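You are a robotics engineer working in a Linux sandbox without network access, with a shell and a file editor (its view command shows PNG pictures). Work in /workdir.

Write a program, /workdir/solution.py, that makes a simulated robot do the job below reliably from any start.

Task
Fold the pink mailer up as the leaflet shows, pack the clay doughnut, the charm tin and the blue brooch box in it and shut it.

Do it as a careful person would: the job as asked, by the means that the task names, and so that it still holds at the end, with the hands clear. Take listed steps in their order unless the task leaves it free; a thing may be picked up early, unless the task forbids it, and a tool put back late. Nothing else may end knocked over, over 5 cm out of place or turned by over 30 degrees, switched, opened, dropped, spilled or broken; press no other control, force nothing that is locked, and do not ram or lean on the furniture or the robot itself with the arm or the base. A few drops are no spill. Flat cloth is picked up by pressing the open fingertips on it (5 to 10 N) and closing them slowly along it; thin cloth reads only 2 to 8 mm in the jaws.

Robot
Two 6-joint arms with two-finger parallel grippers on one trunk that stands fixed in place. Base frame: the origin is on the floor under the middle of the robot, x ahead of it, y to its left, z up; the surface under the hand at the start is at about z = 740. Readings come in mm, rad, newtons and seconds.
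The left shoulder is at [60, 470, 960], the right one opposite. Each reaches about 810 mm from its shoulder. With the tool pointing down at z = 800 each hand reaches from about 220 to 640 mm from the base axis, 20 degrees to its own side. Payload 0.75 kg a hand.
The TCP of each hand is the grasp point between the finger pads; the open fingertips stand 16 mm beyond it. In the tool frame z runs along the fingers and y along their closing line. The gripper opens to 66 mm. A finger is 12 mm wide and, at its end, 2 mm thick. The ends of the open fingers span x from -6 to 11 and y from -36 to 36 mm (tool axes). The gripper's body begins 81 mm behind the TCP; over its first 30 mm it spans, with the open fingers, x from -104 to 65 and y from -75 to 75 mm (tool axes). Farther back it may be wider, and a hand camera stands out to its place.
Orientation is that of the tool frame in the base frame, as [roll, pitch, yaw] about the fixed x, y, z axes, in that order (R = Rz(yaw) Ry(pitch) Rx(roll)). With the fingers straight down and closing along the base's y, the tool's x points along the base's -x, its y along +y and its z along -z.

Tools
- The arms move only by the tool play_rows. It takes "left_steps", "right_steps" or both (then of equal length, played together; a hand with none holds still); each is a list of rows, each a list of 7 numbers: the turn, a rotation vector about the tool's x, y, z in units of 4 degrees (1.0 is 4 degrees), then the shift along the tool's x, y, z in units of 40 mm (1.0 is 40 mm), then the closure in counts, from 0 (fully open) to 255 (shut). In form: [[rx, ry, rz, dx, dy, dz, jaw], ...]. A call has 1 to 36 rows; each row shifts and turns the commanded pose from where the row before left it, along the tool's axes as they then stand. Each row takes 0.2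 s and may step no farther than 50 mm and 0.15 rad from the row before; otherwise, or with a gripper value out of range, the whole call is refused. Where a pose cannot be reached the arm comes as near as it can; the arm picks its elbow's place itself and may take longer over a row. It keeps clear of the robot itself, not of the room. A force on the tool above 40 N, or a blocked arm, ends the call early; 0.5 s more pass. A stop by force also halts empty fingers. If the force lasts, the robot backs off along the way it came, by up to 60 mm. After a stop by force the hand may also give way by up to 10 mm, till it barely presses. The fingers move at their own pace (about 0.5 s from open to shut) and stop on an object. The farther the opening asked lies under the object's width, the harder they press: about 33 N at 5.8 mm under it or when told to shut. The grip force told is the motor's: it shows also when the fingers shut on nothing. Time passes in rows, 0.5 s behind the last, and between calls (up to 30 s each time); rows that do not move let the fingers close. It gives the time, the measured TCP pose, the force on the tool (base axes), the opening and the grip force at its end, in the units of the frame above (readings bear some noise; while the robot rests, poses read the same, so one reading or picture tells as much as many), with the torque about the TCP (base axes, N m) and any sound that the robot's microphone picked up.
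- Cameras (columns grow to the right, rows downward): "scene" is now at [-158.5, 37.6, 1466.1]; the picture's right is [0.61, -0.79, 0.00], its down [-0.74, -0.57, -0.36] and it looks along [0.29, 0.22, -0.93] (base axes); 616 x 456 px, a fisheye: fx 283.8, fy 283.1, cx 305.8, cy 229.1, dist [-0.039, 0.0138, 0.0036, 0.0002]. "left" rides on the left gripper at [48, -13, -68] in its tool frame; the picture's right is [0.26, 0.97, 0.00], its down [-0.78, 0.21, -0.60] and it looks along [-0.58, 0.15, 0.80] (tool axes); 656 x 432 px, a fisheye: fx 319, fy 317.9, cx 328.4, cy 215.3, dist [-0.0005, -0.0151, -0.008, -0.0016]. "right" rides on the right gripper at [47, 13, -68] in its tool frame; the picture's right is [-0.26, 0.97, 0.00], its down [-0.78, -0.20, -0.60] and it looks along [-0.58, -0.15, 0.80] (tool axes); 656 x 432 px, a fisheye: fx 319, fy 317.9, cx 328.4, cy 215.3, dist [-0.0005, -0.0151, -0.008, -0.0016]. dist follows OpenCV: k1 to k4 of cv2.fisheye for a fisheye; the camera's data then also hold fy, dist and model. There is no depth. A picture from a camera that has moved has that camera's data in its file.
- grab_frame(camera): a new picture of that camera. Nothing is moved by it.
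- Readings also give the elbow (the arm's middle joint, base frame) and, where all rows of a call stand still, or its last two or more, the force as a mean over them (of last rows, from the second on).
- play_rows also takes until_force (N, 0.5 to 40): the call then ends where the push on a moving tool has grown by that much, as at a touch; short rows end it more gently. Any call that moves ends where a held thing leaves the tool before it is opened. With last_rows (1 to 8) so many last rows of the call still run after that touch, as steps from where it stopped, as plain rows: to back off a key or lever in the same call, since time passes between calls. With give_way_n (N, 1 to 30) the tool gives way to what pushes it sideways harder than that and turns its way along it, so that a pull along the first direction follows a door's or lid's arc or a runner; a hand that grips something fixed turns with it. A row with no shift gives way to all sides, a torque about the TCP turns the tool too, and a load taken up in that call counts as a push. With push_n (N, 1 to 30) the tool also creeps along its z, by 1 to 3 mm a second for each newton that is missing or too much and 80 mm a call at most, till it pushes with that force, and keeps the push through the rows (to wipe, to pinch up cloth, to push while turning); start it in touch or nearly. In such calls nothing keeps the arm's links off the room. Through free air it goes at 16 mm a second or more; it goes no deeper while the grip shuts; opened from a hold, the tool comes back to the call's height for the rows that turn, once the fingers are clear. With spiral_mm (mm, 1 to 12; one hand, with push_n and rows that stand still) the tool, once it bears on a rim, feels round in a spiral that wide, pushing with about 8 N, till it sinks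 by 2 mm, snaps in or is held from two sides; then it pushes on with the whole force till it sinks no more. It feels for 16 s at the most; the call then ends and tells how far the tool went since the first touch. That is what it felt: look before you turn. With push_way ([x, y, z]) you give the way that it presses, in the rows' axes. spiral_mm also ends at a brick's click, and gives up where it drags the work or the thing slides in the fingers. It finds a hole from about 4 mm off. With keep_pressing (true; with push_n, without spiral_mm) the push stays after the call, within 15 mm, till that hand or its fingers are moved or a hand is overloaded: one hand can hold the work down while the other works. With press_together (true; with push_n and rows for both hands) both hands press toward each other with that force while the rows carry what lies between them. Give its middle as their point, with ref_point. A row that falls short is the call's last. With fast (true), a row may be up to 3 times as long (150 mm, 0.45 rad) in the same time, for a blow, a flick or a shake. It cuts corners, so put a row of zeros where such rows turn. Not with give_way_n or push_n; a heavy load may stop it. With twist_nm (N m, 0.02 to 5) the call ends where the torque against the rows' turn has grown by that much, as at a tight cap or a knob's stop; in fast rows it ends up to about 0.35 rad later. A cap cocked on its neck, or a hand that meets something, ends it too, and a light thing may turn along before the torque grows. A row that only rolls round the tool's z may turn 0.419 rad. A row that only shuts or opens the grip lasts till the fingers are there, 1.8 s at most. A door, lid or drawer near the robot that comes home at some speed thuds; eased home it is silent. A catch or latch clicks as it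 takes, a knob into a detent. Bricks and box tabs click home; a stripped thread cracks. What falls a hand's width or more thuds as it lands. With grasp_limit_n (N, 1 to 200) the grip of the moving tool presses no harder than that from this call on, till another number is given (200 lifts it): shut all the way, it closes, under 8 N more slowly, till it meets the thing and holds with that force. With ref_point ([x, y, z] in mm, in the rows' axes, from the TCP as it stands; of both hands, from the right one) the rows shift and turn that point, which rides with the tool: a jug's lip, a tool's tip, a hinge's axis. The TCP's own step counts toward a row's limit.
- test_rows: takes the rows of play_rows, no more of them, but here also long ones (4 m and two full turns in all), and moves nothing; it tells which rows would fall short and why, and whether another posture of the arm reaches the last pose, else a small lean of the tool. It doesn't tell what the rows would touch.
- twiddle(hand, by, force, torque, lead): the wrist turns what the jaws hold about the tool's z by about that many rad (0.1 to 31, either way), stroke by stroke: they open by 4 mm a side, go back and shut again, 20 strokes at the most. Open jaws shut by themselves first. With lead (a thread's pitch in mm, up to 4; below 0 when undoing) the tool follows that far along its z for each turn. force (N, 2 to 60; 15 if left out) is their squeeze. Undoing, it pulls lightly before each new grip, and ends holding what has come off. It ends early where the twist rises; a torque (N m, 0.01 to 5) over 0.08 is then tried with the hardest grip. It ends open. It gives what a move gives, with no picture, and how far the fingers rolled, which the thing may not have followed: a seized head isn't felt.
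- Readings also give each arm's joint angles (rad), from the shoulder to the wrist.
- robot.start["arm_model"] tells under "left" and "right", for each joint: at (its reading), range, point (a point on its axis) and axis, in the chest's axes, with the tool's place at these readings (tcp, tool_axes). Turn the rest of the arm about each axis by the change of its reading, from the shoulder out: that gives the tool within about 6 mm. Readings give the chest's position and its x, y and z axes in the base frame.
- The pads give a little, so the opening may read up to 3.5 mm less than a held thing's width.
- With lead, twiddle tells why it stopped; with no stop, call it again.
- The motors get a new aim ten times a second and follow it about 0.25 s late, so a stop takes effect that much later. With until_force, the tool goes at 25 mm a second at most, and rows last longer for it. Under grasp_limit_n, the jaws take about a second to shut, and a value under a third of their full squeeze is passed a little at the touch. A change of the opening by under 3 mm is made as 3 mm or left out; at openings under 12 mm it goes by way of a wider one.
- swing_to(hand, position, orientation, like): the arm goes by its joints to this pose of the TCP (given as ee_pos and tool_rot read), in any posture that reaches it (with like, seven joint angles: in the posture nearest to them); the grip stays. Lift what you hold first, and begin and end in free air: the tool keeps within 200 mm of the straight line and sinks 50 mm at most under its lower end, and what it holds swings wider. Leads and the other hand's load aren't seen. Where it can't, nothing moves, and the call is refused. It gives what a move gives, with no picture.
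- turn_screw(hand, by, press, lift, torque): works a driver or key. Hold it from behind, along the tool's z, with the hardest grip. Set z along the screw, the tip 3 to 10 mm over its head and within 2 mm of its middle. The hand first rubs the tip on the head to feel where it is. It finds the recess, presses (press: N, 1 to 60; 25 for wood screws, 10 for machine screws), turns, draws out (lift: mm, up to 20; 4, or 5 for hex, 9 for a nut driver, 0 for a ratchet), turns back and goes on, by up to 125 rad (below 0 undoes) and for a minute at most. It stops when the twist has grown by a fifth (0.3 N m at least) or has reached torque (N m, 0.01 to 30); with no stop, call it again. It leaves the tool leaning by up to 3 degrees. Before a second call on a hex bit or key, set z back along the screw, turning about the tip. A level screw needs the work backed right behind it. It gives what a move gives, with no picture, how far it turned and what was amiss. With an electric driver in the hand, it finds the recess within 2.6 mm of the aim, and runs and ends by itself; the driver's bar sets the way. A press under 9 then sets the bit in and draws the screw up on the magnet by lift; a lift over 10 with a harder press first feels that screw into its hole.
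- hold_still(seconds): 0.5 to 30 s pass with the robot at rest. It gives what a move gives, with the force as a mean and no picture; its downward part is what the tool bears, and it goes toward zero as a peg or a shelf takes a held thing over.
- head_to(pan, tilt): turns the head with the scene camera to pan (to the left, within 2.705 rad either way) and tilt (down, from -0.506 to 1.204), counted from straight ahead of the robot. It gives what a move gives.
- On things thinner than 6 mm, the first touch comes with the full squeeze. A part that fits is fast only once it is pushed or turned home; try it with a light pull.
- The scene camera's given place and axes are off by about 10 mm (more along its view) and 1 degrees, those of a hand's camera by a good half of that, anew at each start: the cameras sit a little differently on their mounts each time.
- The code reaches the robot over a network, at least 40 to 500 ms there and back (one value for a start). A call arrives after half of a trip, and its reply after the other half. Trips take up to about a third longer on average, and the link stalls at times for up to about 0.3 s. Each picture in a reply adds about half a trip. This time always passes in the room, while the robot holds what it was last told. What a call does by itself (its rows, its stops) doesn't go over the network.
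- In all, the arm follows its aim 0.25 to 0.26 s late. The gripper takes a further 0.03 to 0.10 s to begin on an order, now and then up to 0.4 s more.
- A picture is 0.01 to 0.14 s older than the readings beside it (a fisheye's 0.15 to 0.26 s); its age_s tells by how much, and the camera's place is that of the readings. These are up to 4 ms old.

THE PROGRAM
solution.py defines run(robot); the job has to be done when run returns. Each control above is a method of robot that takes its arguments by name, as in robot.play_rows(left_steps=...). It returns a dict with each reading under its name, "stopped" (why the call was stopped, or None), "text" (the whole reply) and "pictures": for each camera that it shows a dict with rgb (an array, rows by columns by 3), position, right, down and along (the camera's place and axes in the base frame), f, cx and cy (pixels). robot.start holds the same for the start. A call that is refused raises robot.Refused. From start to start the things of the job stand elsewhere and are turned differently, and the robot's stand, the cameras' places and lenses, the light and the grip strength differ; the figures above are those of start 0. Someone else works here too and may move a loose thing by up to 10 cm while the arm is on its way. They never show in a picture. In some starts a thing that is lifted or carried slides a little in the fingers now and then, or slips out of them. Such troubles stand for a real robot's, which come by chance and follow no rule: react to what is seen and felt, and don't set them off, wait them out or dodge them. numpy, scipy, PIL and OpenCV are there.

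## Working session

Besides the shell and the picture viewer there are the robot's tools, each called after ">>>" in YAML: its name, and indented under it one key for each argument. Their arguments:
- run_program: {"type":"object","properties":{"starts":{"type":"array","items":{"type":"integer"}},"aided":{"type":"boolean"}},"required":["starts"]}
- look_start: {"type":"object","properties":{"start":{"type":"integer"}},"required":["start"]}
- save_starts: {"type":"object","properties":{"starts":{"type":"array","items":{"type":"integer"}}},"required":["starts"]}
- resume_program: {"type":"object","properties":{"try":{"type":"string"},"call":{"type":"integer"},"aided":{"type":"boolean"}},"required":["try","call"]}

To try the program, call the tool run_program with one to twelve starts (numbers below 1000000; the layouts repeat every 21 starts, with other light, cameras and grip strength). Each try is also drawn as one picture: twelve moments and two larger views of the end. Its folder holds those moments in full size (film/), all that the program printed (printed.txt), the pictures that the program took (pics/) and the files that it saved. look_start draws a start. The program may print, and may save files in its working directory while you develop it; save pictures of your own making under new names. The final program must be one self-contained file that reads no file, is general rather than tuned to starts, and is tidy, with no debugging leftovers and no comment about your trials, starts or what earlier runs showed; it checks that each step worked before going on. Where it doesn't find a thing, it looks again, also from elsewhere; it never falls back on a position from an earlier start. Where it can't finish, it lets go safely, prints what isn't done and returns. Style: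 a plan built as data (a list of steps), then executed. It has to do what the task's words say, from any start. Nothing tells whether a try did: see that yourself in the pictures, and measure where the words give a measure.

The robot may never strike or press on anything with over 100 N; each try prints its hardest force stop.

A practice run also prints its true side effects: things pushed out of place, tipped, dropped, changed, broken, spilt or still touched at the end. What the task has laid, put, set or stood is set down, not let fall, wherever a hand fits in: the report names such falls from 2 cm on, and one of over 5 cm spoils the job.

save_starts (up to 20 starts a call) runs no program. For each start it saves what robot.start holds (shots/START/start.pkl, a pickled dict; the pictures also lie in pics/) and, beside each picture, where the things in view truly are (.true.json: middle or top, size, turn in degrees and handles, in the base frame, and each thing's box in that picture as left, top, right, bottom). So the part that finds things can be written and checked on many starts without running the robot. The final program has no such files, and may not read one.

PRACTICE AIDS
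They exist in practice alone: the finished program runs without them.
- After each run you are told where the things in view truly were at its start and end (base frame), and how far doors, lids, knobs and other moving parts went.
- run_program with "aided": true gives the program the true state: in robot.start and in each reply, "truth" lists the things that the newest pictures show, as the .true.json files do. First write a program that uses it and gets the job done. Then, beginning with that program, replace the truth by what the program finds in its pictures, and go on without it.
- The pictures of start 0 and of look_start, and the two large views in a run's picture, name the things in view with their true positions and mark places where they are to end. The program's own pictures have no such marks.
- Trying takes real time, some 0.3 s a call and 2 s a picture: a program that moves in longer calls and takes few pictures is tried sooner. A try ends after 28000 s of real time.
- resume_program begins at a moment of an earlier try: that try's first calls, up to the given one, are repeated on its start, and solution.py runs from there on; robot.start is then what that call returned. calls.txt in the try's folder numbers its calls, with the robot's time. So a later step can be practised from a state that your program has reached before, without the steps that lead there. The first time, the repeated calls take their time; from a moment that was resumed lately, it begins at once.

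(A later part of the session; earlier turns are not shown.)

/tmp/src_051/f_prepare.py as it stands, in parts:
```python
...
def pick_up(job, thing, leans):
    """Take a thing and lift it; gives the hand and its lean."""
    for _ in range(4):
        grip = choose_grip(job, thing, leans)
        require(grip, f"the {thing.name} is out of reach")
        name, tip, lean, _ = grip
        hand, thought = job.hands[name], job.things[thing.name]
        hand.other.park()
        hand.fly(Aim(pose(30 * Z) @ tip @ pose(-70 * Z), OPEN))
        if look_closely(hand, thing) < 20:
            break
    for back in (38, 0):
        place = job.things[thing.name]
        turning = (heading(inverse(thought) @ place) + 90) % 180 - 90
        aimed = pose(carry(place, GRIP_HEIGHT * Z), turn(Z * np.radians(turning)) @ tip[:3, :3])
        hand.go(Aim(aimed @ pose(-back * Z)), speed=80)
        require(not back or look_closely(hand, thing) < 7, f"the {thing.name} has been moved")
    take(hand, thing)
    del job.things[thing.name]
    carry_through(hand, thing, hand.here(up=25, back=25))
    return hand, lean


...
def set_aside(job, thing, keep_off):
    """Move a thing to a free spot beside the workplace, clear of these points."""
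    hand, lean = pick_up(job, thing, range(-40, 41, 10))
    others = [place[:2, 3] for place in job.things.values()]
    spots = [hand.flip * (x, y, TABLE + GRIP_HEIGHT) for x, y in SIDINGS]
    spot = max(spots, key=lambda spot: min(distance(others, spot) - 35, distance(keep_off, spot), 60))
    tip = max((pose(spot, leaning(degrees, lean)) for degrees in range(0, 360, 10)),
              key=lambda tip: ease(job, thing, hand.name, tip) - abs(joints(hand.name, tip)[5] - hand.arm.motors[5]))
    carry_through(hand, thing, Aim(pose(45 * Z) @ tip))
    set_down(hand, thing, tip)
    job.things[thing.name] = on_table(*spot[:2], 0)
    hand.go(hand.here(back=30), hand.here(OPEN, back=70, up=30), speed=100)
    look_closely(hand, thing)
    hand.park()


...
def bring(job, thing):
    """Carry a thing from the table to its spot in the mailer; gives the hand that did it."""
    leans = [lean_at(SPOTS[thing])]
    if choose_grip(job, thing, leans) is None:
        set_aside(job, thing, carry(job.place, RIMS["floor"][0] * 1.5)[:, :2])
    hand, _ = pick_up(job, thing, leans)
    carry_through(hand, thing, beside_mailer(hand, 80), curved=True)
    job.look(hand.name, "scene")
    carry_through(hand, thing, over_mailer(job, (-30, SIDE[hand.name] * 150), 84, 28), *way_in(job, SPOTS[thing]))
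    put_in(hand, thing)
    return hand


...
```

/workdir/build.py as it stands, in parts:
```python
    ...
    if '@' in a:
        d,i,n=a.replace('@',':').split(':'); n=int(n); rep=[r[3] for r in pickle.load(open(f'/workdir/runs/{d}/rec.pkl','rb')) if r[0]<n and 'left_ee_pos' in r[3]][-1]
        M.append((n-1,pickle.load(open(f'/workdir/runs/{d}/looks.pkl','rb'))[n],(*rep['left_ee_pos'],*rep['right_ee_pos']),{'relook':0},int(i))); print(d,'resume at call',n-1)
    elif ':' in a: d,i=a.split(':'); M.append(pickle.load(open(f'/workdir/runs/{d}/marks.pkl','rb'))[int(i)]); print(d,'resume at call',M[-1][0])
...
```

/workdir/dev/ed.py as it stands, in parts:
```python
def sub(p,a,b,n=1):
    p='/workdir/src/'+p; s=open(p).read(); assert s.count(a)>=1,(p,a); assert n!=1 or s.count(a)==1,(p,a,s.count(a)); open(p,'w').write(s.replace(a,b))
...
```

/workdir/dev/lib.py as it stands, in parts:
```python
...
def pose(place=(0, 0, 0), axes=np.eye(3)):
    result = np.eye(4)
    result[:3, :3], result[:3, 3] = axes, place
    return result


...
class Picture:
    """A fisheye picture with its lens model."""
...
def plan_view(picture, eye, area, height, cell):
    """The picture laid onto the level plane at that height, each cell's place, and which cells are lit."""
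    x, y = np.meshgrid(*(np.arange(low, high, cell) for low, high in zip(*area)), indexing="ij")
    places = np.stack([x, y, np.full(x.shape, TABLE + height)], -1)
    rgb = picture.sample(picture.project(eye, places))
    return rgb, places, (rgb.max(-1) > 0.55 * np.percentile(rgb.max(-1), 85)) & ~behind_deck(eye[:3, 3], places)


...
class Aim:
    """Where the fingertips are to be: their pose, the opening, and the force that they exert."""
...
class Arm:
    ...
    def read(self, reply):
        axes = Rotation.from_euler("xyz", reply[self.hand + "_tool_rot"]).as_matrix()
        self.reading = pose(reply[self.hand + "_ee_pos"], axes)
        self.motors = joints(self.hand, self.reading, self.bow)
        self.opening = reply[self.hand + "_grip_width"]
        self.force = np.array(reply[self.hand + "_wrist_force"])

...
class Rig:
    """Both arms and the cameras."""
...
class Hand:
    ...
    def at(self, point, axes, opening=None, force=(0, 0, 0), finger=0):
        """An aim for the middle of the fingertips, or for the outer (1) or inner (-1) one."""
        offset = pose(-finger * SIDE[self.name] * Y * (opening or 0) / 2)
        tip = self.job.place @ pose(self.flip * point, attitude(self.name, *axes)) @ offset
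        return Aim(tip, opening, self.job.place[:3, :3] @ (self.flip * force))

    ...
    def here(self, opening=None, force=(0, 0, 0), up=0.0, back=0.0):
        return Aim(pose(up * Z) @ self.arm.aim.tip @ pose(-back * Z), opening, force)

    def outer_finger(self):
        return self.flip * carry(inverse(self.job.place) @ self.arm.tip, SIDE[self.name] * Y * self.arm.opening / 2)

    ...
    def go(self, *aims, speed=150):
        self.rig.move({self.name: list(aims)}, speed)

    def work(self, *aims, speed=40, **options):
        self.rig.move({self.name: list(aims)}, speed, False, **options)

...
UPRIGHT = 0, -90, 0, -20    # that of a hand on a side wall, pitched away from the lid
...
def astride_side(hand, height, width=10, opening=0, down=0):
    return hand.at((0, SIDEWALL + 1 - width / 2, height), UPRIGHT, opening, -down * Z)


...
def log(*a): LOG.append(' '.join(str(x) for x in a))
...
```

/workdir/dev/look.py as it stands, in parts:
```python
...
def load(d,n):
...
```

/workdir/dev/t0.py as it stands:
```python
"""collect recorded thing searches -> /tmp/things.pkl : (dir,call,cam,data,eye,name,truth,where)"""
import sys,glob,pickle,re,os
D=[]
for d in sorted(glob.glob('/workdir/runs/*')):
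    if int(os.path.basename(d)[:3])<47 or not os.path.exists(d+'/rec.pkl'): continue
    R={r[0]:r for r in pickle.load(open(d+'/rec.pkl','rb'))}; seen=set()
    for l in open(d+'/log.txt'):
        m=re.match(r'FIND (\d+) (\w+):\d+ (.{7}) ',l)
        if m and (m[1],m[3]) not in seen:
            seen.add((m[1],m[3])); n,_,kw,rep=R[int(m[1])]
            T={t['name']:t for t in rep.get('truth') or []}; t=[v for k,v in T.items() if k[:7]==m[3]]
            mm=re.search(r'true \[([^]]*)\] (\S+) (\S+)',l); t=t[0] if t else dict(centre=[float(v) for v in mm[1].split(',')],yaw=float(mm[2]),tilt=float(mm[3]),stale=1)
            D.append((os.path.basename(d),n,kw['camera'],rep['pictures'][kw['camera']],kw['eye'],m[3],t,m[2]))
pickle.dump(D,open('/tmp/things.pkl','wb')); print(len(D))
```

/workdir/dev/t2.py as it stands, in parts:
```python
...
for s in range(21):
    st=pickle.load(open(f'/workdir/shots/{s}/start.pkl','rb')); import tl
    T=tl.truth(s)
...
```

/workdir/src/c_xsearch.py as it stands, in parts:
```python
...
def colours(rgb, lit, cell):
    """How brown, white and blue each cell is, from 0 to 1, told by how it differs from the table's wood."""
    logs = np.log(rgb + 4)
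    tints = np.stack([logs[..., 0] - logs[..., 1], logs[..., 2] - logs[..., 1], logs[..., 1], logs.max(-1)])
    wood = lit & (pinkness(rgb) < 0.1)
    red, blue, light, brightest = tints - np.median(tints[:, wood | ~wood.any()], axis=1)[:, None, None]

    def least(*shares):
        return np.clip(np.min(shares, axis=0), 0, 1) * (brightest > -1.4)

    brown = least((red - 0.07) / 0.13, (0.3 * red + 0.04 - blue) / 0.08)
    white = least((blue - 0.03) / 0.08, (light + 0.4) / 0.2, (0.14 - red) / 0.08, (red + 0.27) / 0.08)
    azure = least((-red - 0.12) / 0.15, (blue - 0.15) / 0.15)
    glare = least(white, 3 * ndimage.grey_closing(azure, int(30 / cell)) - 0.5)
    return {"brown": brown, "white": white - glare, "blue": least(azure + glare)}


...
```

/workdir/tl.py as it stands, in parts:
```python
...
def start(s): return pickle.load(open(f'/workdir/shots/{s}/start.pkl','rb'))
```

```bash
cd /workdir
python3 dev/t0.py; cat > /tmp/x.py <<'E'
exec(open('/workdir/dev/lib.py').read())
np.set_printoptions(precision=2)
D=pickle.load(open('/tmp/things.pkl','rb')); rows=[]
for d,n,cam,data,eye,name,t,wh in D:
    if d=='051_start43' and n in(80,82,88,91) and name[:2]=='cl':
        p=Picture({**data,'rgb':cv2.imdecode(data['rgb'],1)}); c=np.array(t['centre'][:2])
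        rgb,pl,lit=plan_view(p,eye,(c-110,c+110),9,0.7)
        logs=np.log(rgb+4); T=np.stack([logs[...,0]-logs[...,1],logs[...,2]-logs[...,1],logs[...,1]]); med=np.median(T[:,lit],axis=1); T-=med[:,None,None]
        r=np.linalg.norm(pl[...,:2]-c-(-7,3),axis=-1); m=(r>7)&(r<15)
        print(n,cam,'wood',med,'dough',np.percentile(T[:,m],[20,50,80],axis=1).T.tolist().__repr__()[:0],np.percentile(T[:,m],[20,50,80],axis=1).T.ravel(),'ring',np.median(T[:,(r>25)&(r<32)],axis=1))
        rows.append(np.vstack([rgb,np.dstack([128+T[0]*600]*3),np.dstack([128-T[1]*400]*3)]))
cv2.imwrite('/tmp/a.png',np.hstack(rows)[...,::-1].clip(0,255).astype(np.uint8))
E
python3 /tmp/x.py
```

```text
778
80 scene wood [ 0.06 -0.19  5.35] dough  [ 0.01  0.06  0.07 -0.17 -0.13 -0.07 -0.1  -0.06  0.01] ring [ 0.03 -0.03 -0.03]
82 right wood [ 0.08 -0.22  5.4 ] dough  [-0.01  0.01  0.04 -0.18 -0.15 -0.11 -0.02  0.    0.03] ring [ 0.03 -0.02 -0.06]
88 right wood [ 0.06 -0.21  5.44] dough  [-0.    0.07  0.14 -0.24 -0.18 -0.1  -0.16 -0.06  0.01] ring [ 0.05 -0.03 -0.1 ]
91 left wood [ 0.01 -0.17  5.53] dough  [-0.    0.08  0.16 -0.26 -0.2  -0.08 -0.19 -0.08  0.01] ring [ 0.08 -0.02 -0.09]
```

View /tmp/a.png

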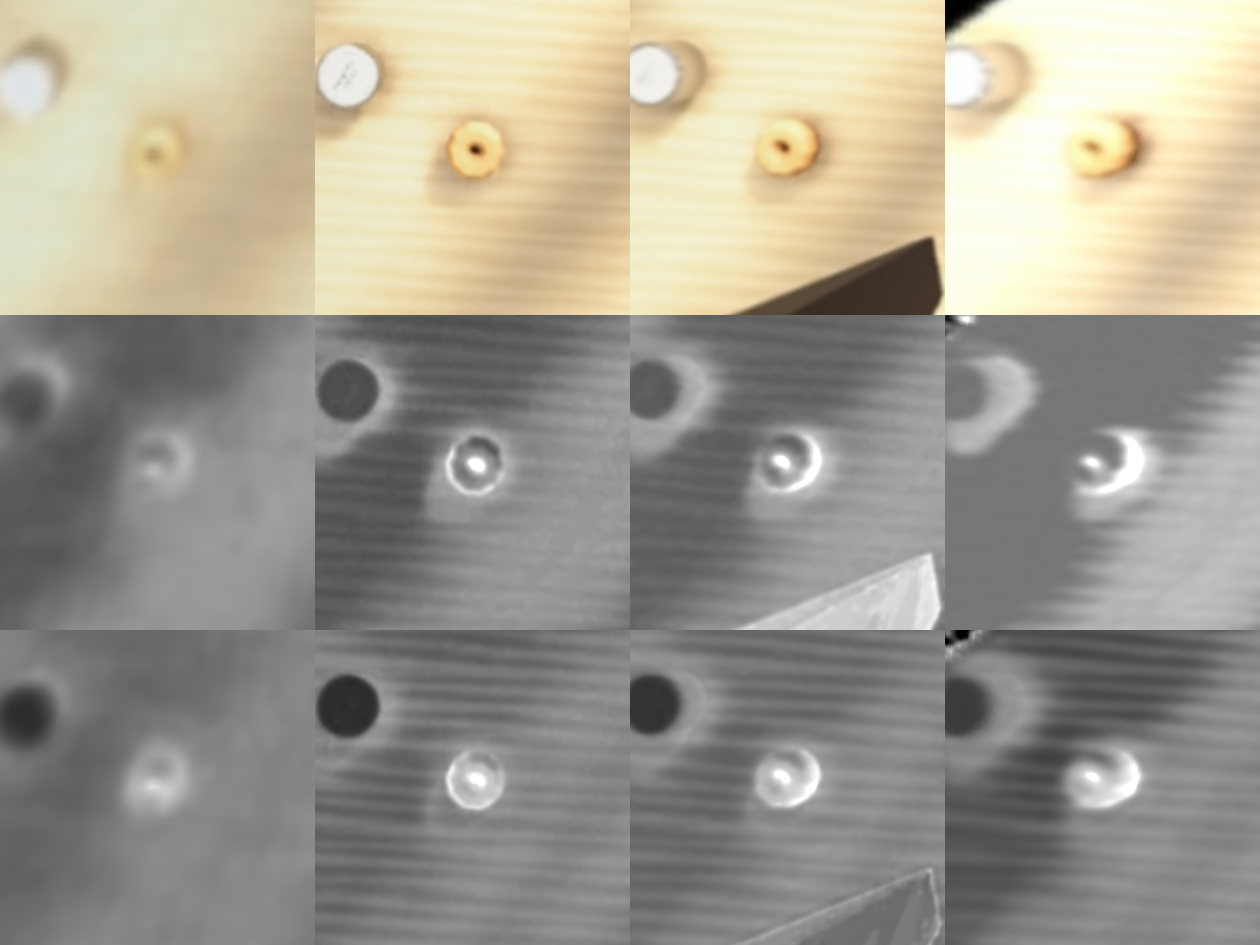

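```bash
cd /workdir; python3 dev/t2.py cl | cut -c1-220; python3 - <<'E'
exec(open('dev/ed.py').read())
sub('c_xsearch.py','''    brown = least((red - 0.07) / 0.13, (0.3 * red + 0.04 - blue) / 0.08)
''','''    icing = least((red - 0.07) / 0.13, (0.3 * red + 0.04 - blue) / 0.08)
    dough = least((-blue - 0.06) / 0.09, (red + 0.08) / 0.05)
''')
sub('c_xsearch.py','''{"brown": brown,''','''{"brown": np.maximum(icing, dough),''')
E
python3 build.py; python3 dev/t2.py cl | cut -c1-220
```

```text
('clay do', 'locat', False) 2 med 0.78 | low 0.77@20:57 0.80@20:81 | false 0.00@20:57(0,0) 0.00@20:81(0,0)
('clay do', 'locat', True) 20 med 0.76 | low 0.00@20:55 0.00@20:79 0.73@0:33 0.74@0:51 | false 0.00@0:33(0,0) 0.00@0:51(0,0)
('clay do', 'look_', False) 151 med 0.76 | low 0.54@29:72 0.68@29:36 0.69@29:89 0.71@45:52 | false 0.25@29:72(460,-180) 0.24@29:53(454,-186)
('clay do', 'pack', False) 15 med 0.75 | low 0.49@31:537 0.60@35:494 0.64@35:476 0.71@35:515 | false 0.22@31:519(412,-26) 0.00@30:517(0,0)
('clay do', 'searc', False) 12 med 0.00 | low 0.00@43:82 0.00@43:106 0.00@43:112 0.00@43:130 | false 0.31@43:109(620,-112) 0.29@43:85(624,-116)
('clay do', 'searc', True) 92 med 0.75 | low 0.00@43:80 0.00@43:104 0.00@43:128 0.67@32:92 | false 0.00@22:33(0,0) 0.00@22:53(0,0)
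('clay do', 'shot', True) 21 med 0.73 | low 0.43@7:0 0.46@9:0 0.52@19:0 0.53@18:0 | false 0.00@0:0(0,0) 0.00@1:0(0,0)
('clay do', 'locat', False) 2 med 0.81 | low 0.79@20:57 0.82@20:81 | false 0.00@20:57(0,0) 0.00@20:81(0,0)
('clay do', 'locat', True) 20 med 0.76 | low 0.00@20:55 0.00@20:79 0.73@0:33 0.74@0:51 | false 0.00@0:33(0,0) 0.00@0:51(0,0)
('clay do', 'look_', False) 151 med 0.77 | low 0.48@29:53 0.53@29:72 0.65@31:59 0.68@29:36 | false 0.24@29:72(457,-183) 0.23@29:53(454,-186)
('clay do', 'pack', False) 15 med 0.75 | low 0.50@31:537 0.60@35:494 0.64@35:476 0.71@35:515 | false 0.22@31:519(412,-26) 0.00@30:517(0,0)
('clay do', 'searc', False) 12 med 0.62 | low 0.00@43:133 0.00@43:85 0.00@43:109 0.57@43:136 | false 0.31@43:109(620,-112) 0.29@43:85(624,-116)
('clay do', 'searc', True) 92 med 0.75 | low 0.47@43:128 0.48@43:104 0.49@43:80 0.69@48:32 | false 0.25@43:104(432,-580) 0.21@43:80(436,-580)
('clay do', 'shot', True) 21 med 0.74 | low 0.43@7:0 0.46@9:0 0.48@19:0 0.53@18:0 | false 0.00@0:0(0,0) 0.00@1:0(0,0)
```

```bash
cd /workdir; python3 - <<'E'
exec(open('dev/ed.py').read())
sub('f_prepare.py','''    carry_through(hand, thing, hand.here(up=25, back=25))
    return hand, lean''','''    carry_through(hand, thing, hand.here(up=14, back=20))
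    return hand, lean''')
sub('f_prepare.py','Aim(pose(45 * Z) @ tip))','Aim(pose(32 * Z) @ tip))')
sub('f_prepare.py','''    hand, _ = pick_up(job, thing, leans)
''','''    hand, _ = pick_up(job, thing, leans)
    if hand.outer_finger()[1] < 220:
        carry_through(hand, thing, hand.here(up=25, back=25))
''')
import pickle,numpy as np
T=[[round(v) for k in ('left_ee_pos','right_ee_pos') for v in pickle.load(open(f'shots/{s}/start.pkl','rb'))[k]] for s in range(21)]
T=np.array(T); print(min(np.abs(T[i]-T[j]).sum() for i in range(21) for j in range(i)))
open('dev/faults.py','w').write(f'STARTS={T.tolist()}\n'+'''
TODO=[]
_run0=run
def run(robot):
    k=int(np.abs(np.array(STARTS)-[*robot.start['left_ee_pos'],*robot.start['right_ee_pos']]).sum(1).argmin()); TODO[:]=FAULTS.get(k,'').split(); log('FAULTS',k,TODO); return _run0(robot)
def due(f):
    if f in TODO: TODO.remove(f); log('STOP inject',f); return True
_draw=draw_down
def draw_down(hand):
    if not due('open'+hand.name[0].upper()): return _draw(hand)
    hand.work(*[astride_side(hand,15,30,40)]*3,astride_side(hand,40,40,60),astride_side(hand,90,20,66),speed=60); hand.go(hand.at((-25,140,115),UPRIGHT))
_span=span_ears
def span_ears(hand):
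    keep=spanning; k=1.25 if due('tight') else 0.6 if due('loose') else 1
    globals()['spanning']=lambda h,t:keep(h,t*k)
    try: _span(hand)
    finally: globals()['spanning']=keep
_pinch=pinch_tuck
def pinch_tuck(job): return _pinch(job)+(9 if due('catch') else 26 if due('outside') else 0)
_carry=carry_through; _play=Rig.play; SLIP=[]
def carry_through(hand,thing,*aims,curved=False):
    who=sys._getframe(1).f_code.co_name; who='in' if who=='bring' and len(aims)>1 else who
    for f in list(TODO):
        if f.startswith(f'{thing.name[:2]}:{who}:') and due(f): SLIP.append((float(f.split(':')[2]),hand.arm.opening+8))
    _carry(hand,thing,*aims,curved=curved)
def play(self,aims,**o):
    if SLIP:
        f,w=SLIP.pop(); (h,a),=aims.items(); n=int(f*len(a)); a+=[Aim(a[-1].tip,0) for _ in range(16)]
        for x in a[n:n+3]: x.opening=w
    _play(self,aims,**o)
Rig.play=play
''')
E
cat > /tmp/f.py <<'E'
FAULTS={40%21:'openL ch:in:0.55',46%21:'openR outside',49%21:'tight catch',50%21:'loose bl:bring:0.7',51%21:'cl:in:0.75 outside',52%21:'ch:set_aside:0.4 bl:in:0.3',53%21:'bl:in:0.65 openL',54%21:'ch:bring:0.8 catch',55%21:'cl:in:0.4 tight'}
E
python3 build.py dev/faults.py /tmp/f.py; python3 dev/dry.py 374 -6 -2 12 17 | cut -c1-120
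```

```text
75
low y -312.0 306.0 x 218.0 557.0 far 569.0
```

>>> run_program:
  starts: [40,43,45,46,47,49,50,51,52,53,54,55]
  aided: true

```text
start 40: the program ran to its end; ended at 1105 s after 625 calls; force stops 0; side effects: charm tin was dropped, not set down; charm tin was let fall 7 cm into its place; picture: runs/055_start40/film.png
truly, at the start (base frame, mm): pink mailer middle [290.0, 93.0, 741.0], turned -83.0 degrees; clay doughnut middle [604.0, -115.0, 749.0], turned -112.0 degrees; pink mailer inside top [294.0, 93.0, 743.0], turned -83.0 degrees; charm tin middle [580.0, 18.0, 750.0], turned 9.0 degrees; blue brooch box middle [508.0, 324.0, 750.0], turned 117.0 degrees; pink mailer left lid wing middle [442.0, 209.0, 741.0], turned to 0.0 degrees (shut 90.0, open 0.0); pink mailer left back ear middle [358.0, 212.0, 741.0], turned to 0.0 degrees (shut 90.0, open 0.0); pink mailer right wall top middle [308.0, -51.0, 741.0], turned to 0.0 degrees (shut 90.0, open 0.0); pink mailer right back ear middle [385.0, -6.0, 741.0], turned to 0.0 degrees (shut 90.0, open 0.0); pink mailer right outer wall middle [304.0, -21.0, 741.0], turned to -0.0 degrees (shut 90.0, open 0.0); pink mailer right inner wall middle [311.0, -80.0, 741.0], turned to 0.0 degrees (shut 90.0, open 0.0); pink mailer tuck flap middle [530.0, 123.0, 741.0], turned to -0.0 degrees (shut 90.0, open 0.0); pink mailer lid middle [453.0, 113.0, 741.0], turned to -0.0 degrees (shut 90.0, open 0.0); pink mailer right lid wing middle [466.0, 18.0, 741.0], turned to 0.0 degrees (shut 90.0, open 0.0); pink mailer right front ear middle [222.0, -26.0, 741.0], turned to -0.0 degrees (shut 90.0, open 0.0); pink mailer left inner wall middle [268.0, 266.0, 741.0], turned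 to 0.0 degrees (shut 90.0, open 0.0)
truly, at the end (base frame, mm): pink mailer right wall top middle [375.0, -41.0, 794.0], turned to 94.8 degrees (shut 90.0, open 0.0); pink mailer right outer wall middle [376.0, -44.0, 768.0], turned to 89.5 degrees (shut 90.0, open 0.0); pink mailer left wall top middle [367.0, 130.0, 795.0], turned to 81.2 degrees (shut 90.0, open 0.0); pink mailer right inner wall middle [375.0, -37.0, 768.0], turned to 84.4 degrees (shut 90.0, open 0.0); pink mailer right lid wing middle [375.0, -31.0, 773.0], turned to 93.6 degrees (shut 90.0, open 0.0); pink mailer left outer wall middle [367.0, 133.0, 768.0], turned to 89.5 degrees (shut 90.0, open 0.0); pink mailer left inner wall middle [367.0, 126.0, 770.0], turned to 97.9 degrees (shut 90.0, open 0.0); pink mailer lid middle [372.0, 44.0, 792.0], turned to 91.5 degrees (shut 90.0, open 0.0); pink mailer front wall middle [315.0, 42.0, 768.0], turned to 89.4 degrees (shut 90.0, open 0.0); pink mailer tuck flap middle [318.0, 42.0, 767.0], turned to 88.0 degrees (shut 90.0, open 0.0); pink mailer back wall middle [427.0, 47.0, 768.0], turned to 90.9 degrees (shut 90.0, open 0.0); mailer leaflet middle [757.0, 194.0, 873.0], turned -94.0 degrees
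truly, parts that move: pink mailer left lid wing turns from 90 (shut) to 0 (open) degrees: 0 at the start, 0 to 160.3 on the way, 93.9 at the end; pink mailer left back ear turns from 90 (shut) to 0 (open) degrees: 0 at the start, -6 to 139.8 on the way, 89.5 at the end; pink mailer right wall top turns from 90 (shut) to 0 (open) degrees: 0 at the start, -0.1 to 98.3 on the way, 94.8 at the end; pink mailer right back ear turns from 90 (shut) to 0 (open) degrees: 0 at the start, -0.8 to 162.2 on the way, 89.7 at the end; pink mailer right outer wall turns from 90 (shut) to 0 (open) degrees: -0 at the start, -0.1 to 90.5 on the way, 89.5 at the end; pink mailer right inner wall turns from 90 (shut) to 0 (open) degrees: 0 at the start, 0 to 109.2 on the way, 84.4 at the end; pink mailer tuck flap turns from 90 (shut) to 0 (open) degrees: -0 at the start, -0.5 to 116.3 on the way, 88 at the end; pink mailer lid turns from 90 (shut) to 0 (open) degrees: -0 at the start, -2 to 91.5 on the way, 91.5 at the end

start 43: the program ran to its end; ended at 810 s after 448 calls; force stops 0; side effects: none; picture: runs/055_start43/film.png
truly, at the start (base frame, mm): pink mailer middle [271.0, 151.0, 741.0], turned -58.0 degrees; clay doughnut middle [618.0, -193.0, 749.0], turned 81.0 degrees; pink mailer inside top [274.0, 153.0, 743.0], turned -58.0 degrees; charm tin middle [485.0, -110.0, 750.0], turned 3.0 degrees; blue brooch box middle [559.0, 355.0, 750.0], turned -97.0 degrees; pink mailer right front ear middle [259.0, 15.0, 741.0], turned to -0.0 degrees (shut 90.0, open 0.0); pink mailer right inner wall middle [363.0, 3.0, 741.0], turned to 0.0 degrees (shut 90.0, open 0.0); pink mailer right wall top middle [347.0, 28.0, 741.0], turned to 0.0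 degrees (shut 90.0, open 0.0); pink mailer right outer wall middle [332.0, 53.0, 741.0], turned to -0.0 degrees (shut 90.0, open 0.0); pink mailer left lid wing middle [361.0, 320.0, 741.0], turned to 0.0 degrees (shut 90.0, open 0.0); pink mailer lid middle [411.0, 238.0, 741.0], turned to -0.0 degrees (shut 90.0, open 0.0); pink mailer tuck flap middle [477.0, 278.0, 741.0], turned to -0.0 degrees (shut 90.0, open 0.0); pink mailer left back ear middle [283.0, 287.0, 741.0], turned to 0.0 degrees (shut 90.0, open 0.0); pink mailer back wall middle [342.0, 195.0, 741.0], turned to -0.0 degrees (shut 90.0, open 0.0); pink mailer front wall middle [201.0, 107.0, 741.0], turned to 0.0 degrees (shut 90.0, open 0.0); pink mailer right back ear middle [398.0, 101.0, 741.0], turned to 0.0 degrees (shut 90.0, open 0.0)
truly, at the end (base frame, mm): pink mailer middle [381.0, 1.0, 741.0], turned -92.0 degrees; clay doughnut middle [327.0, -402.0, 749.0], turned 29.0 degrees; pink mailer inside top [385.0, 1.0, 743.0], turned -92.0 degrees; charm tin middle [424.0, -403.0, 750.0], turned -32.0 degrees; blue brooch box middle [559.0, 355.0, 750.0], turned -97.0 degrees; pink mailer right inner wall middle [376.0, -173.0, 742.0], turned to 0.1 degrees (shut 90.0, open 0.0); pink mailer left inner wall middle [386.0, 175.0, 743.0], turned to -0.0 degrees (shut 90.0, open 0.0); pink mailer left front ear middle [321.0, 112.0, 766.0], turned to -0.9 degrees (shut 90.0, open 0.0); pink mailer right wall top middle [377.0, -144.0, 742.0], turned to 0.9 degrees (shut 90.0, open 0.0); pink mailer left wall top middle [385.0, 146.0, 742.0], turned to 0.9 degrees (shut 90.0, open 0.0); pink mailer right lid wing middle [467.0, -98.0, 846.0], turned to 1.1 degrees (shut 90.0, open 0.0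); pink mailer left lid wing middle [473.0, 94.0, 846.0], turned to 0.0 degrees (shut 90.0, open 0.0); pink mailer right front ear middle [340.0, -83.0, 772.0], turned to 91.3 degrees (shut 90.0, open 0.0); pink mailer right outer wall middle [378.0, -114.0, 742.0], turned to 0.1 degrees (shut 90.0, open 0.0); pink mailer left outer wall middle [385.0, 116.0, 742.0], turned to 0.6 degrees (shut 90.0, open 0.0); pink mailer right back ear middle [419.0, -89.0, 773.0], turned to 81.2 degrees (shut 90.0, open 0.0)
truly, parts that move: pink mailer right front ear turns from 90 (shut) to 0 (open) degrees: -0 at the start, -7.7 to 154.6 on the way, 91.3 at the end; pink mailer right inner wall turns from 90 (shut) to 0 (open) degrees: 0 at the start, 0 to 0.4 on the way, 0.1 at the end; pink mailer right wall top turns from 90 (shut) to 0 (open) degrees: 0 at the start, -0.1 to 1 on the way, 0.9 at the end; pink mailer right outer wall turns from 90 (shut) to 0 (open) degrees: -0 at the start, -0.1 to 5.3 on the way, 0.1 at the end; pink mailer left lid wing turns from 90 (shut) to 0 (open) degrees: 0 at the start, 0 to 0 on the way, 0 at the end; pink mailer lid turns from 90 (shut) to 0 (open) degrees: -0 at the start, -1.2 to 1.2 on the way, -0 at the end; pink mailer tuck flap turns from 90 (shut) to 0 (open) degrees: -0 at the start, -0 to -0 on the way, 0 at the end; pink mailer left back ear turns from 90 (shut) to 0 (open) degrees: 0 at the start, -4.9 to 35 on the way, 4.8 at the end

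start 45: the program ran to its end; ended at 1032 s after 531 calls; force stops 0; side effects: none; picture: runs/055_start45/film.png
truly, at the start (base frame, mm): pink mailer middle [303.0, 159.0, 741.0], turned -96.0 degrees; clay doughnut middle [434.0, -149.0, 749.0], turned 62.0 degrees; pink mailer inside top [307.0, 159.0, 743.0], turned -96.0 degrees; charm tin middle [576.0, 1.0, 750.0], turned 87.0 degrees; blue brooch box middle [511.0, 413.0, 750.0], turned 119.0 degrees; pink mailer right inner wall middle [283.0, -14.0, 741.0], turned to 0.0 degrees (shut 90.0, open 0.0); pink mailer right wall top middle [286.0, 15.0, 741.0], turned to 0.0 degrees (shut 90.0, open 0.0); pink mailer right outer wall middle [290.0, 45.0, 741.0], turned to -0.0 degrees (shut 90.0, open 0.0); pink mailer right back ear middle [372.0, 41.0, 741.0], turned to 0.0 degrees (shut 90.0, open 0.0); pink mailer right front ear middle [209.0, 60.0, 741.0], turned to -0.0 degrees (shut 90.0, open 0.0); pink mailer left back ear middle [396.0, 259.0, 741.0], turned to 0.0 degrees (shut 90.0, open 0.0); pink mailer left wall top middle [319.0, 303.0, 741.0], turned to 0.0 degrees (shut 90.0, open 0.0); pink mailer left outer wall middle [316.0, 274.0, 741.0], turned to -0.0 degrees (shut 90.0, open 0.0); pink mailer left inner wall middle [322.0, 332.0, 741.0], turned to 0.0 degrees (shut 90.0, open 0.0); pink mailer right lid wing middle [457.0, 45.0, 741.0], turned to 0.0 degrees (shut 90.0, open 0.0); pink mailer left lid wing middle [478.0, 236.0, 741.0], turned to 0.0 degrees (shut 90.0, open 0.0)
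truly, at the end (base frame, mm): pink mailer right wall top middle [368.0, -36.0, 794.0], turned to 91.6 degrees (shut 90.0, open 0.0); pink mailer right outer wall middle [368.0, -39.0, 768.0], turned to 89.5 degrees (shut 90.0, open 0.0); pink mailer left wall top middle [361.0, 135.0, 794.0], turned to 91.9 degrees (shut 90.0, open 0.0); pink mailer right inner wall middle [368.0, -32.0, 768.0], turned to 87.7 degrees (shut 90.0, open 0.0); pink mailer right lid wing middle [368.0, -26.0, 773.0], turned to 94.4 degrees (shut 90.0, open 0.0); pink mailer left outer wall middle [361.0, 138.0, 768.0], turned to 89.5 degrees (shut 90.0, open 0.0); pink mailer left inner wall middle [361.0, 131.0, 768.0], turned to 87.3 degrees (shut 90.0, open 0.0); pink mailer left lid wing middle [362.0, 125.0, 773.0], turned to 94.1 degrees (shut 90.0, open 0.0); pink mailer lid middle [365.0, 49.0, 792.0], turned to 91.5 degrees (shut 90.0, open 0.0); pink mailer front wall middle [308.0, 47.0, 768.0], turned to 89.4 degrees (shut 90.0, open 0.0); pink mailer tuck flap middle [311.0, 47.0, 767.0], turned to 88.0 degrees (shut 90.0, open 0.0); pink mailer back wall middle [420.0, 52.0, 768.0], turned to 91.0 degrees (shut 90.0, open 0.0); mailer leaflet middle [759.0, 195.0, 873.0], turned -103.0 degrees
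truly, parts that move: pink mailer right inner wall turns from 90 (shut) to 0 (open) degrees: 0 at the start, 0 to 110.6 on the way, 87.7 at the end; pink mailer right wall top turns from 90 (shut) to 0 (open) degrees: 0 at the start, -0.2 to 98.4 on the way, 91.6 at the end; pink mailer right outer wall turns from 90 (shut) to 0 (open) degrees: -0 at the start, -0 to 90.5 on the way, 89.5 at the end; pink mailer right back ear turns from 90 (shut) to 0 (open) degrees: 0 at the start, -0.9 to 165.7 on the way, 89.5 at the end; pink mailer right front ear turns from 90 (shut) to 0 (open) degrees: -0 at the start, -2.6 to 151.7 on the way, 89.5 at the end; pink mailer left back ear turns from 90 (shut) to 0 (open) degrees: 0 at the start, -4.9 to 137 on the way, 89.5 at the end; pink mailer left wall top turns from 90 (shut) to 0 (open) degrees: 0 at the start, 0 to 98.5 on the way, 91.9 at the end; pink mailer left outer wall turns from 90 (shut) to 0 (open) degrees: -0 at the start, -4.6 to 90.5 on the way, 89.5 at the end

start 46: the program ran to its end; ended at 1200 s after 625 calls; force stops 0; side effects: none; picture: runs/055_start46/film.png
truly, at the start (base frame, mm): pink mailer middle [251.0, 25.0, 741.0], turned -75.0 degrees; clay doughnut middle [471.0, -120.0, 749.0], turned 95.0 degrees; pink mailer inside top [255.0, 26.0, 743.0], turned -75.0 degrees; charm tin middle [536.0, -97.0, 750.0], turned 2.0 degrees; blue brooch box middle [314.0, 311.0, 750.0], turned 79.0 degrees; pink mailer left lid wing middle [386.0, 161.0, 741.0], turned to 0.0 degrees (shut 90.0, open 0.0); pink mailer right back ear middle [358.0, -60.0, 741.0], turned to 0.0 degrees (shut 90.0, open 0.0); pink mailer right wall top middle [288.0, -115.0, 741.0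], turned to 0.0 degrees (shut 90.0, open 0.0); pink mailer left back ear middle [302.0, 152.0, 741.0], turned to 0.0 degrees (shut 90.0, open 0.0); pink mailer right outer wall middle [280.0, -86.0, 741.0], turned to -0.0 degrees (shut 90.0, open 0.0); pink mailer right inner wall middle [296.0, -143.0, 741.0], turned to 0.0 degrees (shut 90.0, open 0.0); pink mailer right lid wing middle [436.0, -25.0, 741.0], turned to 0.0 degrees (shut 90.0, open 0.0); pink mailer tuck flap middle [485.0, 88.0, 741.0], turned to -0.0 degrees (shut 90.0, open 0.0); pink mailer lid middle [410.0, 68.0, 741.0], turned to -0.0 degrees (shut 90.0, open 0.0); pink mailer right front ear middle [200.0, -101.0, 741.0], turned to -0.0 degrees (shut 90.0, open 0.0); pink mailer back wall middle [331.0, 47.0, 741.0], turned to -0.0 degrees (shut 90.0, open 0.0)
truly, at the end (base frame, mm): pink mailer right wall top middle [384.0, -27.0, 794.0], turned to 91.8 degrees (shut 90.0, open 0.0); pink mailer right outer wall middle [384.0, -30.0, 768.0], turned to 89.5 degrees (shut 90.0, open 0.0); pink mailer left wall top middle [391.0, 143.0, 794.0], turned to 92.2 degrees (shut 90.0, open 0.0); pink mailer right inner wall middle [385.0, -23.0, 768.0], turned to 87.4 degrees (shut 90.0, open 0.0); pink mailer right lid wing middle [385.0, -19.0, 773.0], turned to 90.6 degrees (shut 90.0, open 0.0); pink mailer left outer wall middle [392.0, 147.0, 768.0], turned to 89.5 degrees (shut 90.0, open 0.0); pink mailer left inner wall middle [391.0, 140.0, 768.0], turned to 87.0 degrees (shut 90.0, open 0.0); pink mailer left lid wing middle [391.0, 134.0, 773.0], turned to 93.6 degrees (shut 90.0, open 0.0); pink mailer lid middle [389.0, 58.0, 792.0], turned to 91.5 degrees (shut 90.0, open 0.0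); pink mailer front wall middle [331.0, 61.0, 768.0], turned to 89.4 degrees (shut 90.0, open 0.0); pink mailer back wall middle [444.0, 56.0, 768.0], turned to 90.9 degrees (shut 90.0, open 0.0); mailer leaflet middle [738.0, 207.0, 873.0], turned -91.0 degrees
truly, parts that move: pink mailer left lid wing turns from 90 (shut) to 0 (open) degrees: 0 at the start, -0.1 to 159.5 on the way, 93.6 at the end; pink mailer right back ear turns from 90 (shut) to 0 (open) degrees: 0 at the start, -1.3 to 163.1 on the way, 89.6 at the end; pink mailer right wall top turns from 90 (shut) to 0 (open) degrees: 0 at the start, -0.1 to 98.3 on the way, 91.8 at the end; pink mailer left back ear turns from 90 (shut) to 0 (open) degrees: 0 at the start, -4.1 to 138 on the way, 89.5 at the end; pink mailer right outer wall turns from 90 (shut) to 0 (open) degrees: -0 at the start, -0 to 90.5 on the way, 89.5 at the end; pink mailer right inner wall turns from 90 (shut) to 0 (open) degrees: 0 at the start, 0 to 109.5 on the way, 87.4 at the end; pink mailer right lid wing turns from 90 (shut) to 0 (open) degrees: 0 at the start, -1.3 to 157.5 on the way, 90.6 at the end; pink mailer tuck flap turns from 90 (shut) to 0 (open) degrees: -0 at the start, -0.4 to 119.4 on the way, 88 at the end

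start 47: the program ran to its end; ended at 1018 s after 570 calls; force stops 0; side effects: none; picture: runs/055_start47/film.png
truly, at the start (base frame, mm): pink mailer middle [332.0, 218.0, 741.0], turned -111.0 degrees; clay doughnut middle [335.0, -42.0, 749.0], turned -122.0 degrees; pink mailer inside top [336.0, 216.0, 743.0], turned -111.0 degrees; charm tin middle [563.0, -137.0, 750.0], turned 35.0 degrees; blue brooch box middle [532.0, 422.0, 750.0], turned -123.0 degrees; pink mailer right inner wall middle [271.0, 55.0, 741.0], turned to 0.0 degrees (shut 90.0, open 0.0); pink mailer right wall top middle [281.0, 82.0, 741.0], turned to 0.0 degrees (shut 90.0, open 0.0); pink mailer right outer wall middle [292.0, 110.0, 741.0], turned to -0.0 degrees (shut 90.0, open 0.0); pink mailer right back ear middle [370.0, 87.0, 741.0], turned to 0.0 degrees (shut 90.0, open 0.0); pink mailer right front ear middle [217.0, 144.0, 741.0], turned to -0.0 degrees (shut 90.0, open 0.0); pink mailer right lid wing middle [454.0, 70.0, 741.0], turned to 0.0 degrees (shut 90.0, open 0.0); pink mailer left outer wall middle [372.0, 326.0, 741.0], turned to -0.0 degrees (shut 90.0, open 0.0); pink mailer left wall top middle [383.0, 354.0, 741.0], turned to 0.0 degrees (shut 90.0, open 0.0); pink mailer left back ear middle [447.0, 292.0, 741.0], turned to 0.0 degrees (shut 90.0, open 0.0); pink mailer back wall middle [410.0, 189.0, 741.0], turned to -0.0 degrees (shut 90.0, open 0.0); pink mailer left inner wall middle [393.0, 381.0, 741.0], turned to 0.0 degrees (shut 90.0, open 0.0)
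truly, at the end (base frame, mm): pink mailer right wall top middle [367.0, -22.0, 794.0], turned to 92.0 degrees (shut 90.0, open 0.0); pink mailer left wall top middle [360.0, 148.0, 794.0], turned to 92.0 degrees (shut 90.0, open 0.0); pink mailer right outer wall middle [367.0, -25.0, 768.0], turned to 89.5 degrees (shut 90.0, open 0.0); pink mailer right inner wall middle [367.0, -18.0, 768.0], turned to 87.3 degrees (shut 90.0, open 0.0); pink mailer left outer wall middle [360.0, 152.0, 768.0], turned to 89.5 degrees (shut 90.0, open 0.0); pink mailer left inner wall middle [361.0, 144.0, 768.0], turned to 87.2 degrees (shut 90.0, open 0.0); pink mailer left lid wing middle [361.0, 139.0, 773.0], turned to 93.6 degrees (shut 90.0, open 0.0); pink mailer lid middle [364.0, 63.0, 792.0], turned to 91.4 degrees (shut 90.0, open 0.0); pink mailer front wall middle [307.0, 61.0, 768.0], turned to 89.3 degrees (shut 90.0, open 0.0); pink mailer tuck flap middle [310.0, 61.0, 767.0], turned to 88.0 degrees (shut 90.0, open 0.0)
truly, parts that move: pink mailer right inner wall turns from 90 (shut) to 0 (open) degrees: 0 at the start, 0 to 108.3 on the way, 87.3 at the end; pink mailer right wall top turns from 90 (shut) to 0 (open) degrees: 0 at the start, -0.1 to 98.6 on the way, 92 at the end; pink mailer right outer wall turns from 90 (shut) to 0 (open) degrees: -0 at the start, -0 to 90.6 on the way, 89.5 at the end; pink mailer right back ear turns from 90 (shut) to 0 (open) degrees: 0 at the start, -0.9 to 138.3 on the way, 89.5 at the end; pink mailer right front ear turns from 90 (shut) to 0 (open) degrees: -0 at the start, -6 to 152 on the way, 89.5 at the end; pink mailer right lid wing turns from 90 (shut) to 0 (open) degrees: 0 at the start, 0 to 158.4 on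 the way, 92.6 at the end; pink mailer left outer wall turns from 90 (shut) to 0 (open) degrees: -0 at the start, -3.4 to 90.6 on the way, 89.5 at the end; pink mailer left wall top turns from 90 (shut) to 0 (open) degrees: 0 at the start, 0 to 93.8 on the way, 92 at the end

start 49: the program ran to its end; ended at 1157 s after 581 calls; force stops 0; side effects: charm tin was dropped, not set down; charm tin was let fall 7 cm into its place; picture: runs/055_start49/film.png
truly, at the start (base frame, mm): pink mailer middle [321.0, 183.0, 741.0], turned -93.0 degrees; clay doughnut middle [599.0, -123.0, 749.0], turned -114.0 degrees; pink mailer inside top [325.0, 183.0, 743.0], turned -93.0 degrees; charm tin middle [499.0, -17.0, 750.0], turned -116.0 degrees; blue brooch box middle [597.0, 349.0, 750.0], turned 179.0 degrees; pink mailer right inner wall middle [311.0, 9.0, 741.0], turned to 0.0 degrees (shut 90.0, open 0.0); pink mailer right wall top middle [313.0, 38.0, 741.0], turned to 0.0 degrees (shut 90.0, open 0.0); pink mailer right outer wall middle [314.0, 68.0, 741.0], turned to -0.0 degrees (shut 90.0, open 0.0); pink mailer right back ear middle [396.0, 69.0, 741.0], turned to 0.0 degrees (shut 90.0, open 0.0); pink mailer left inner wall middle [330.0, 357.0, 741.0], turned to 0.0 degrees (shut 90.0, open 0.0); pink mailer left wall top middle [329.0, 328.0, 741.0], turned to 0.0 degrees (shut 90.0, open 0.0); pink mailer left back ear middle [408.0, 288.0, 741.0], turned to 0.0 degrees (shut 90.0, open 0.0); pink mailer left outer wall middle [327.0, 298.0, 741.0], turned to -0.0 degrees (shut 90.0, open 0.0); pink mailer right front ear middle [233.0, 78.0, 741.0], turned to -0.0 degrees (shut 90.0, open 0.0); pink mailer right lid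 wing middle [481.0, 78.0, 741.0], turned to 0.0 degrees (shut 90.0, open 0.0); pink mailer left lid wing middle [491.0, 270.0, 741.0], turned to 0.0 degrees (shut 90.0, open 0.0)
truly, at the end (base frame, mm): pink mailer right wall top middle [381.0, -30.0, 794.0], turned to 92.0 degrees (shut 90.0, open 0.0); pink mailer right outer wall middle [381.0, -34.0, 768.0], turned to 89.5 degrees (shut 90.0, open 0.0); pink mailer left wall top middle [364.0, 139.0, 794.0], turned to 93.0 degrees (shut 90.0, open 0.0); pink mailer right inner wall middle [381.0, -27.0, 768.0], turned to 87.2 degrees (shut 90.0, open 0.0); pink mailer right lid wing middle [380.0, -21.0, 773.0], turned to 93.0 degrees (shut 90.0, open 0.0); pink mailer left outer wall middle [364.0, 142.0, 768.0], turned to 89.5 degrees (shut 90.0, open 0.0); pink mailer left inner wall middle [364.0, 135.0, 768.0], turned to 86.2 degrees (shut 90.0, open 0.0); pink mailer left lid wing middle [365.0, 130.0, 773.0], turned to 93.8 degrees (shut 90.0, open 0.0); pink mailer lid middle [373.0, 54.0, 792.0], turned to 91.5 degrees (shut 90.0, open 0.0); pink mailer front wall middle [316.0, 49.0, 768.0], turned to 89.4 degrees (shut 90.0, open 0.0); pink mailer back wall middle [428.0, 60.0, 768.0], turned to 90.9 degrees (shut 90.0, open 0.0)
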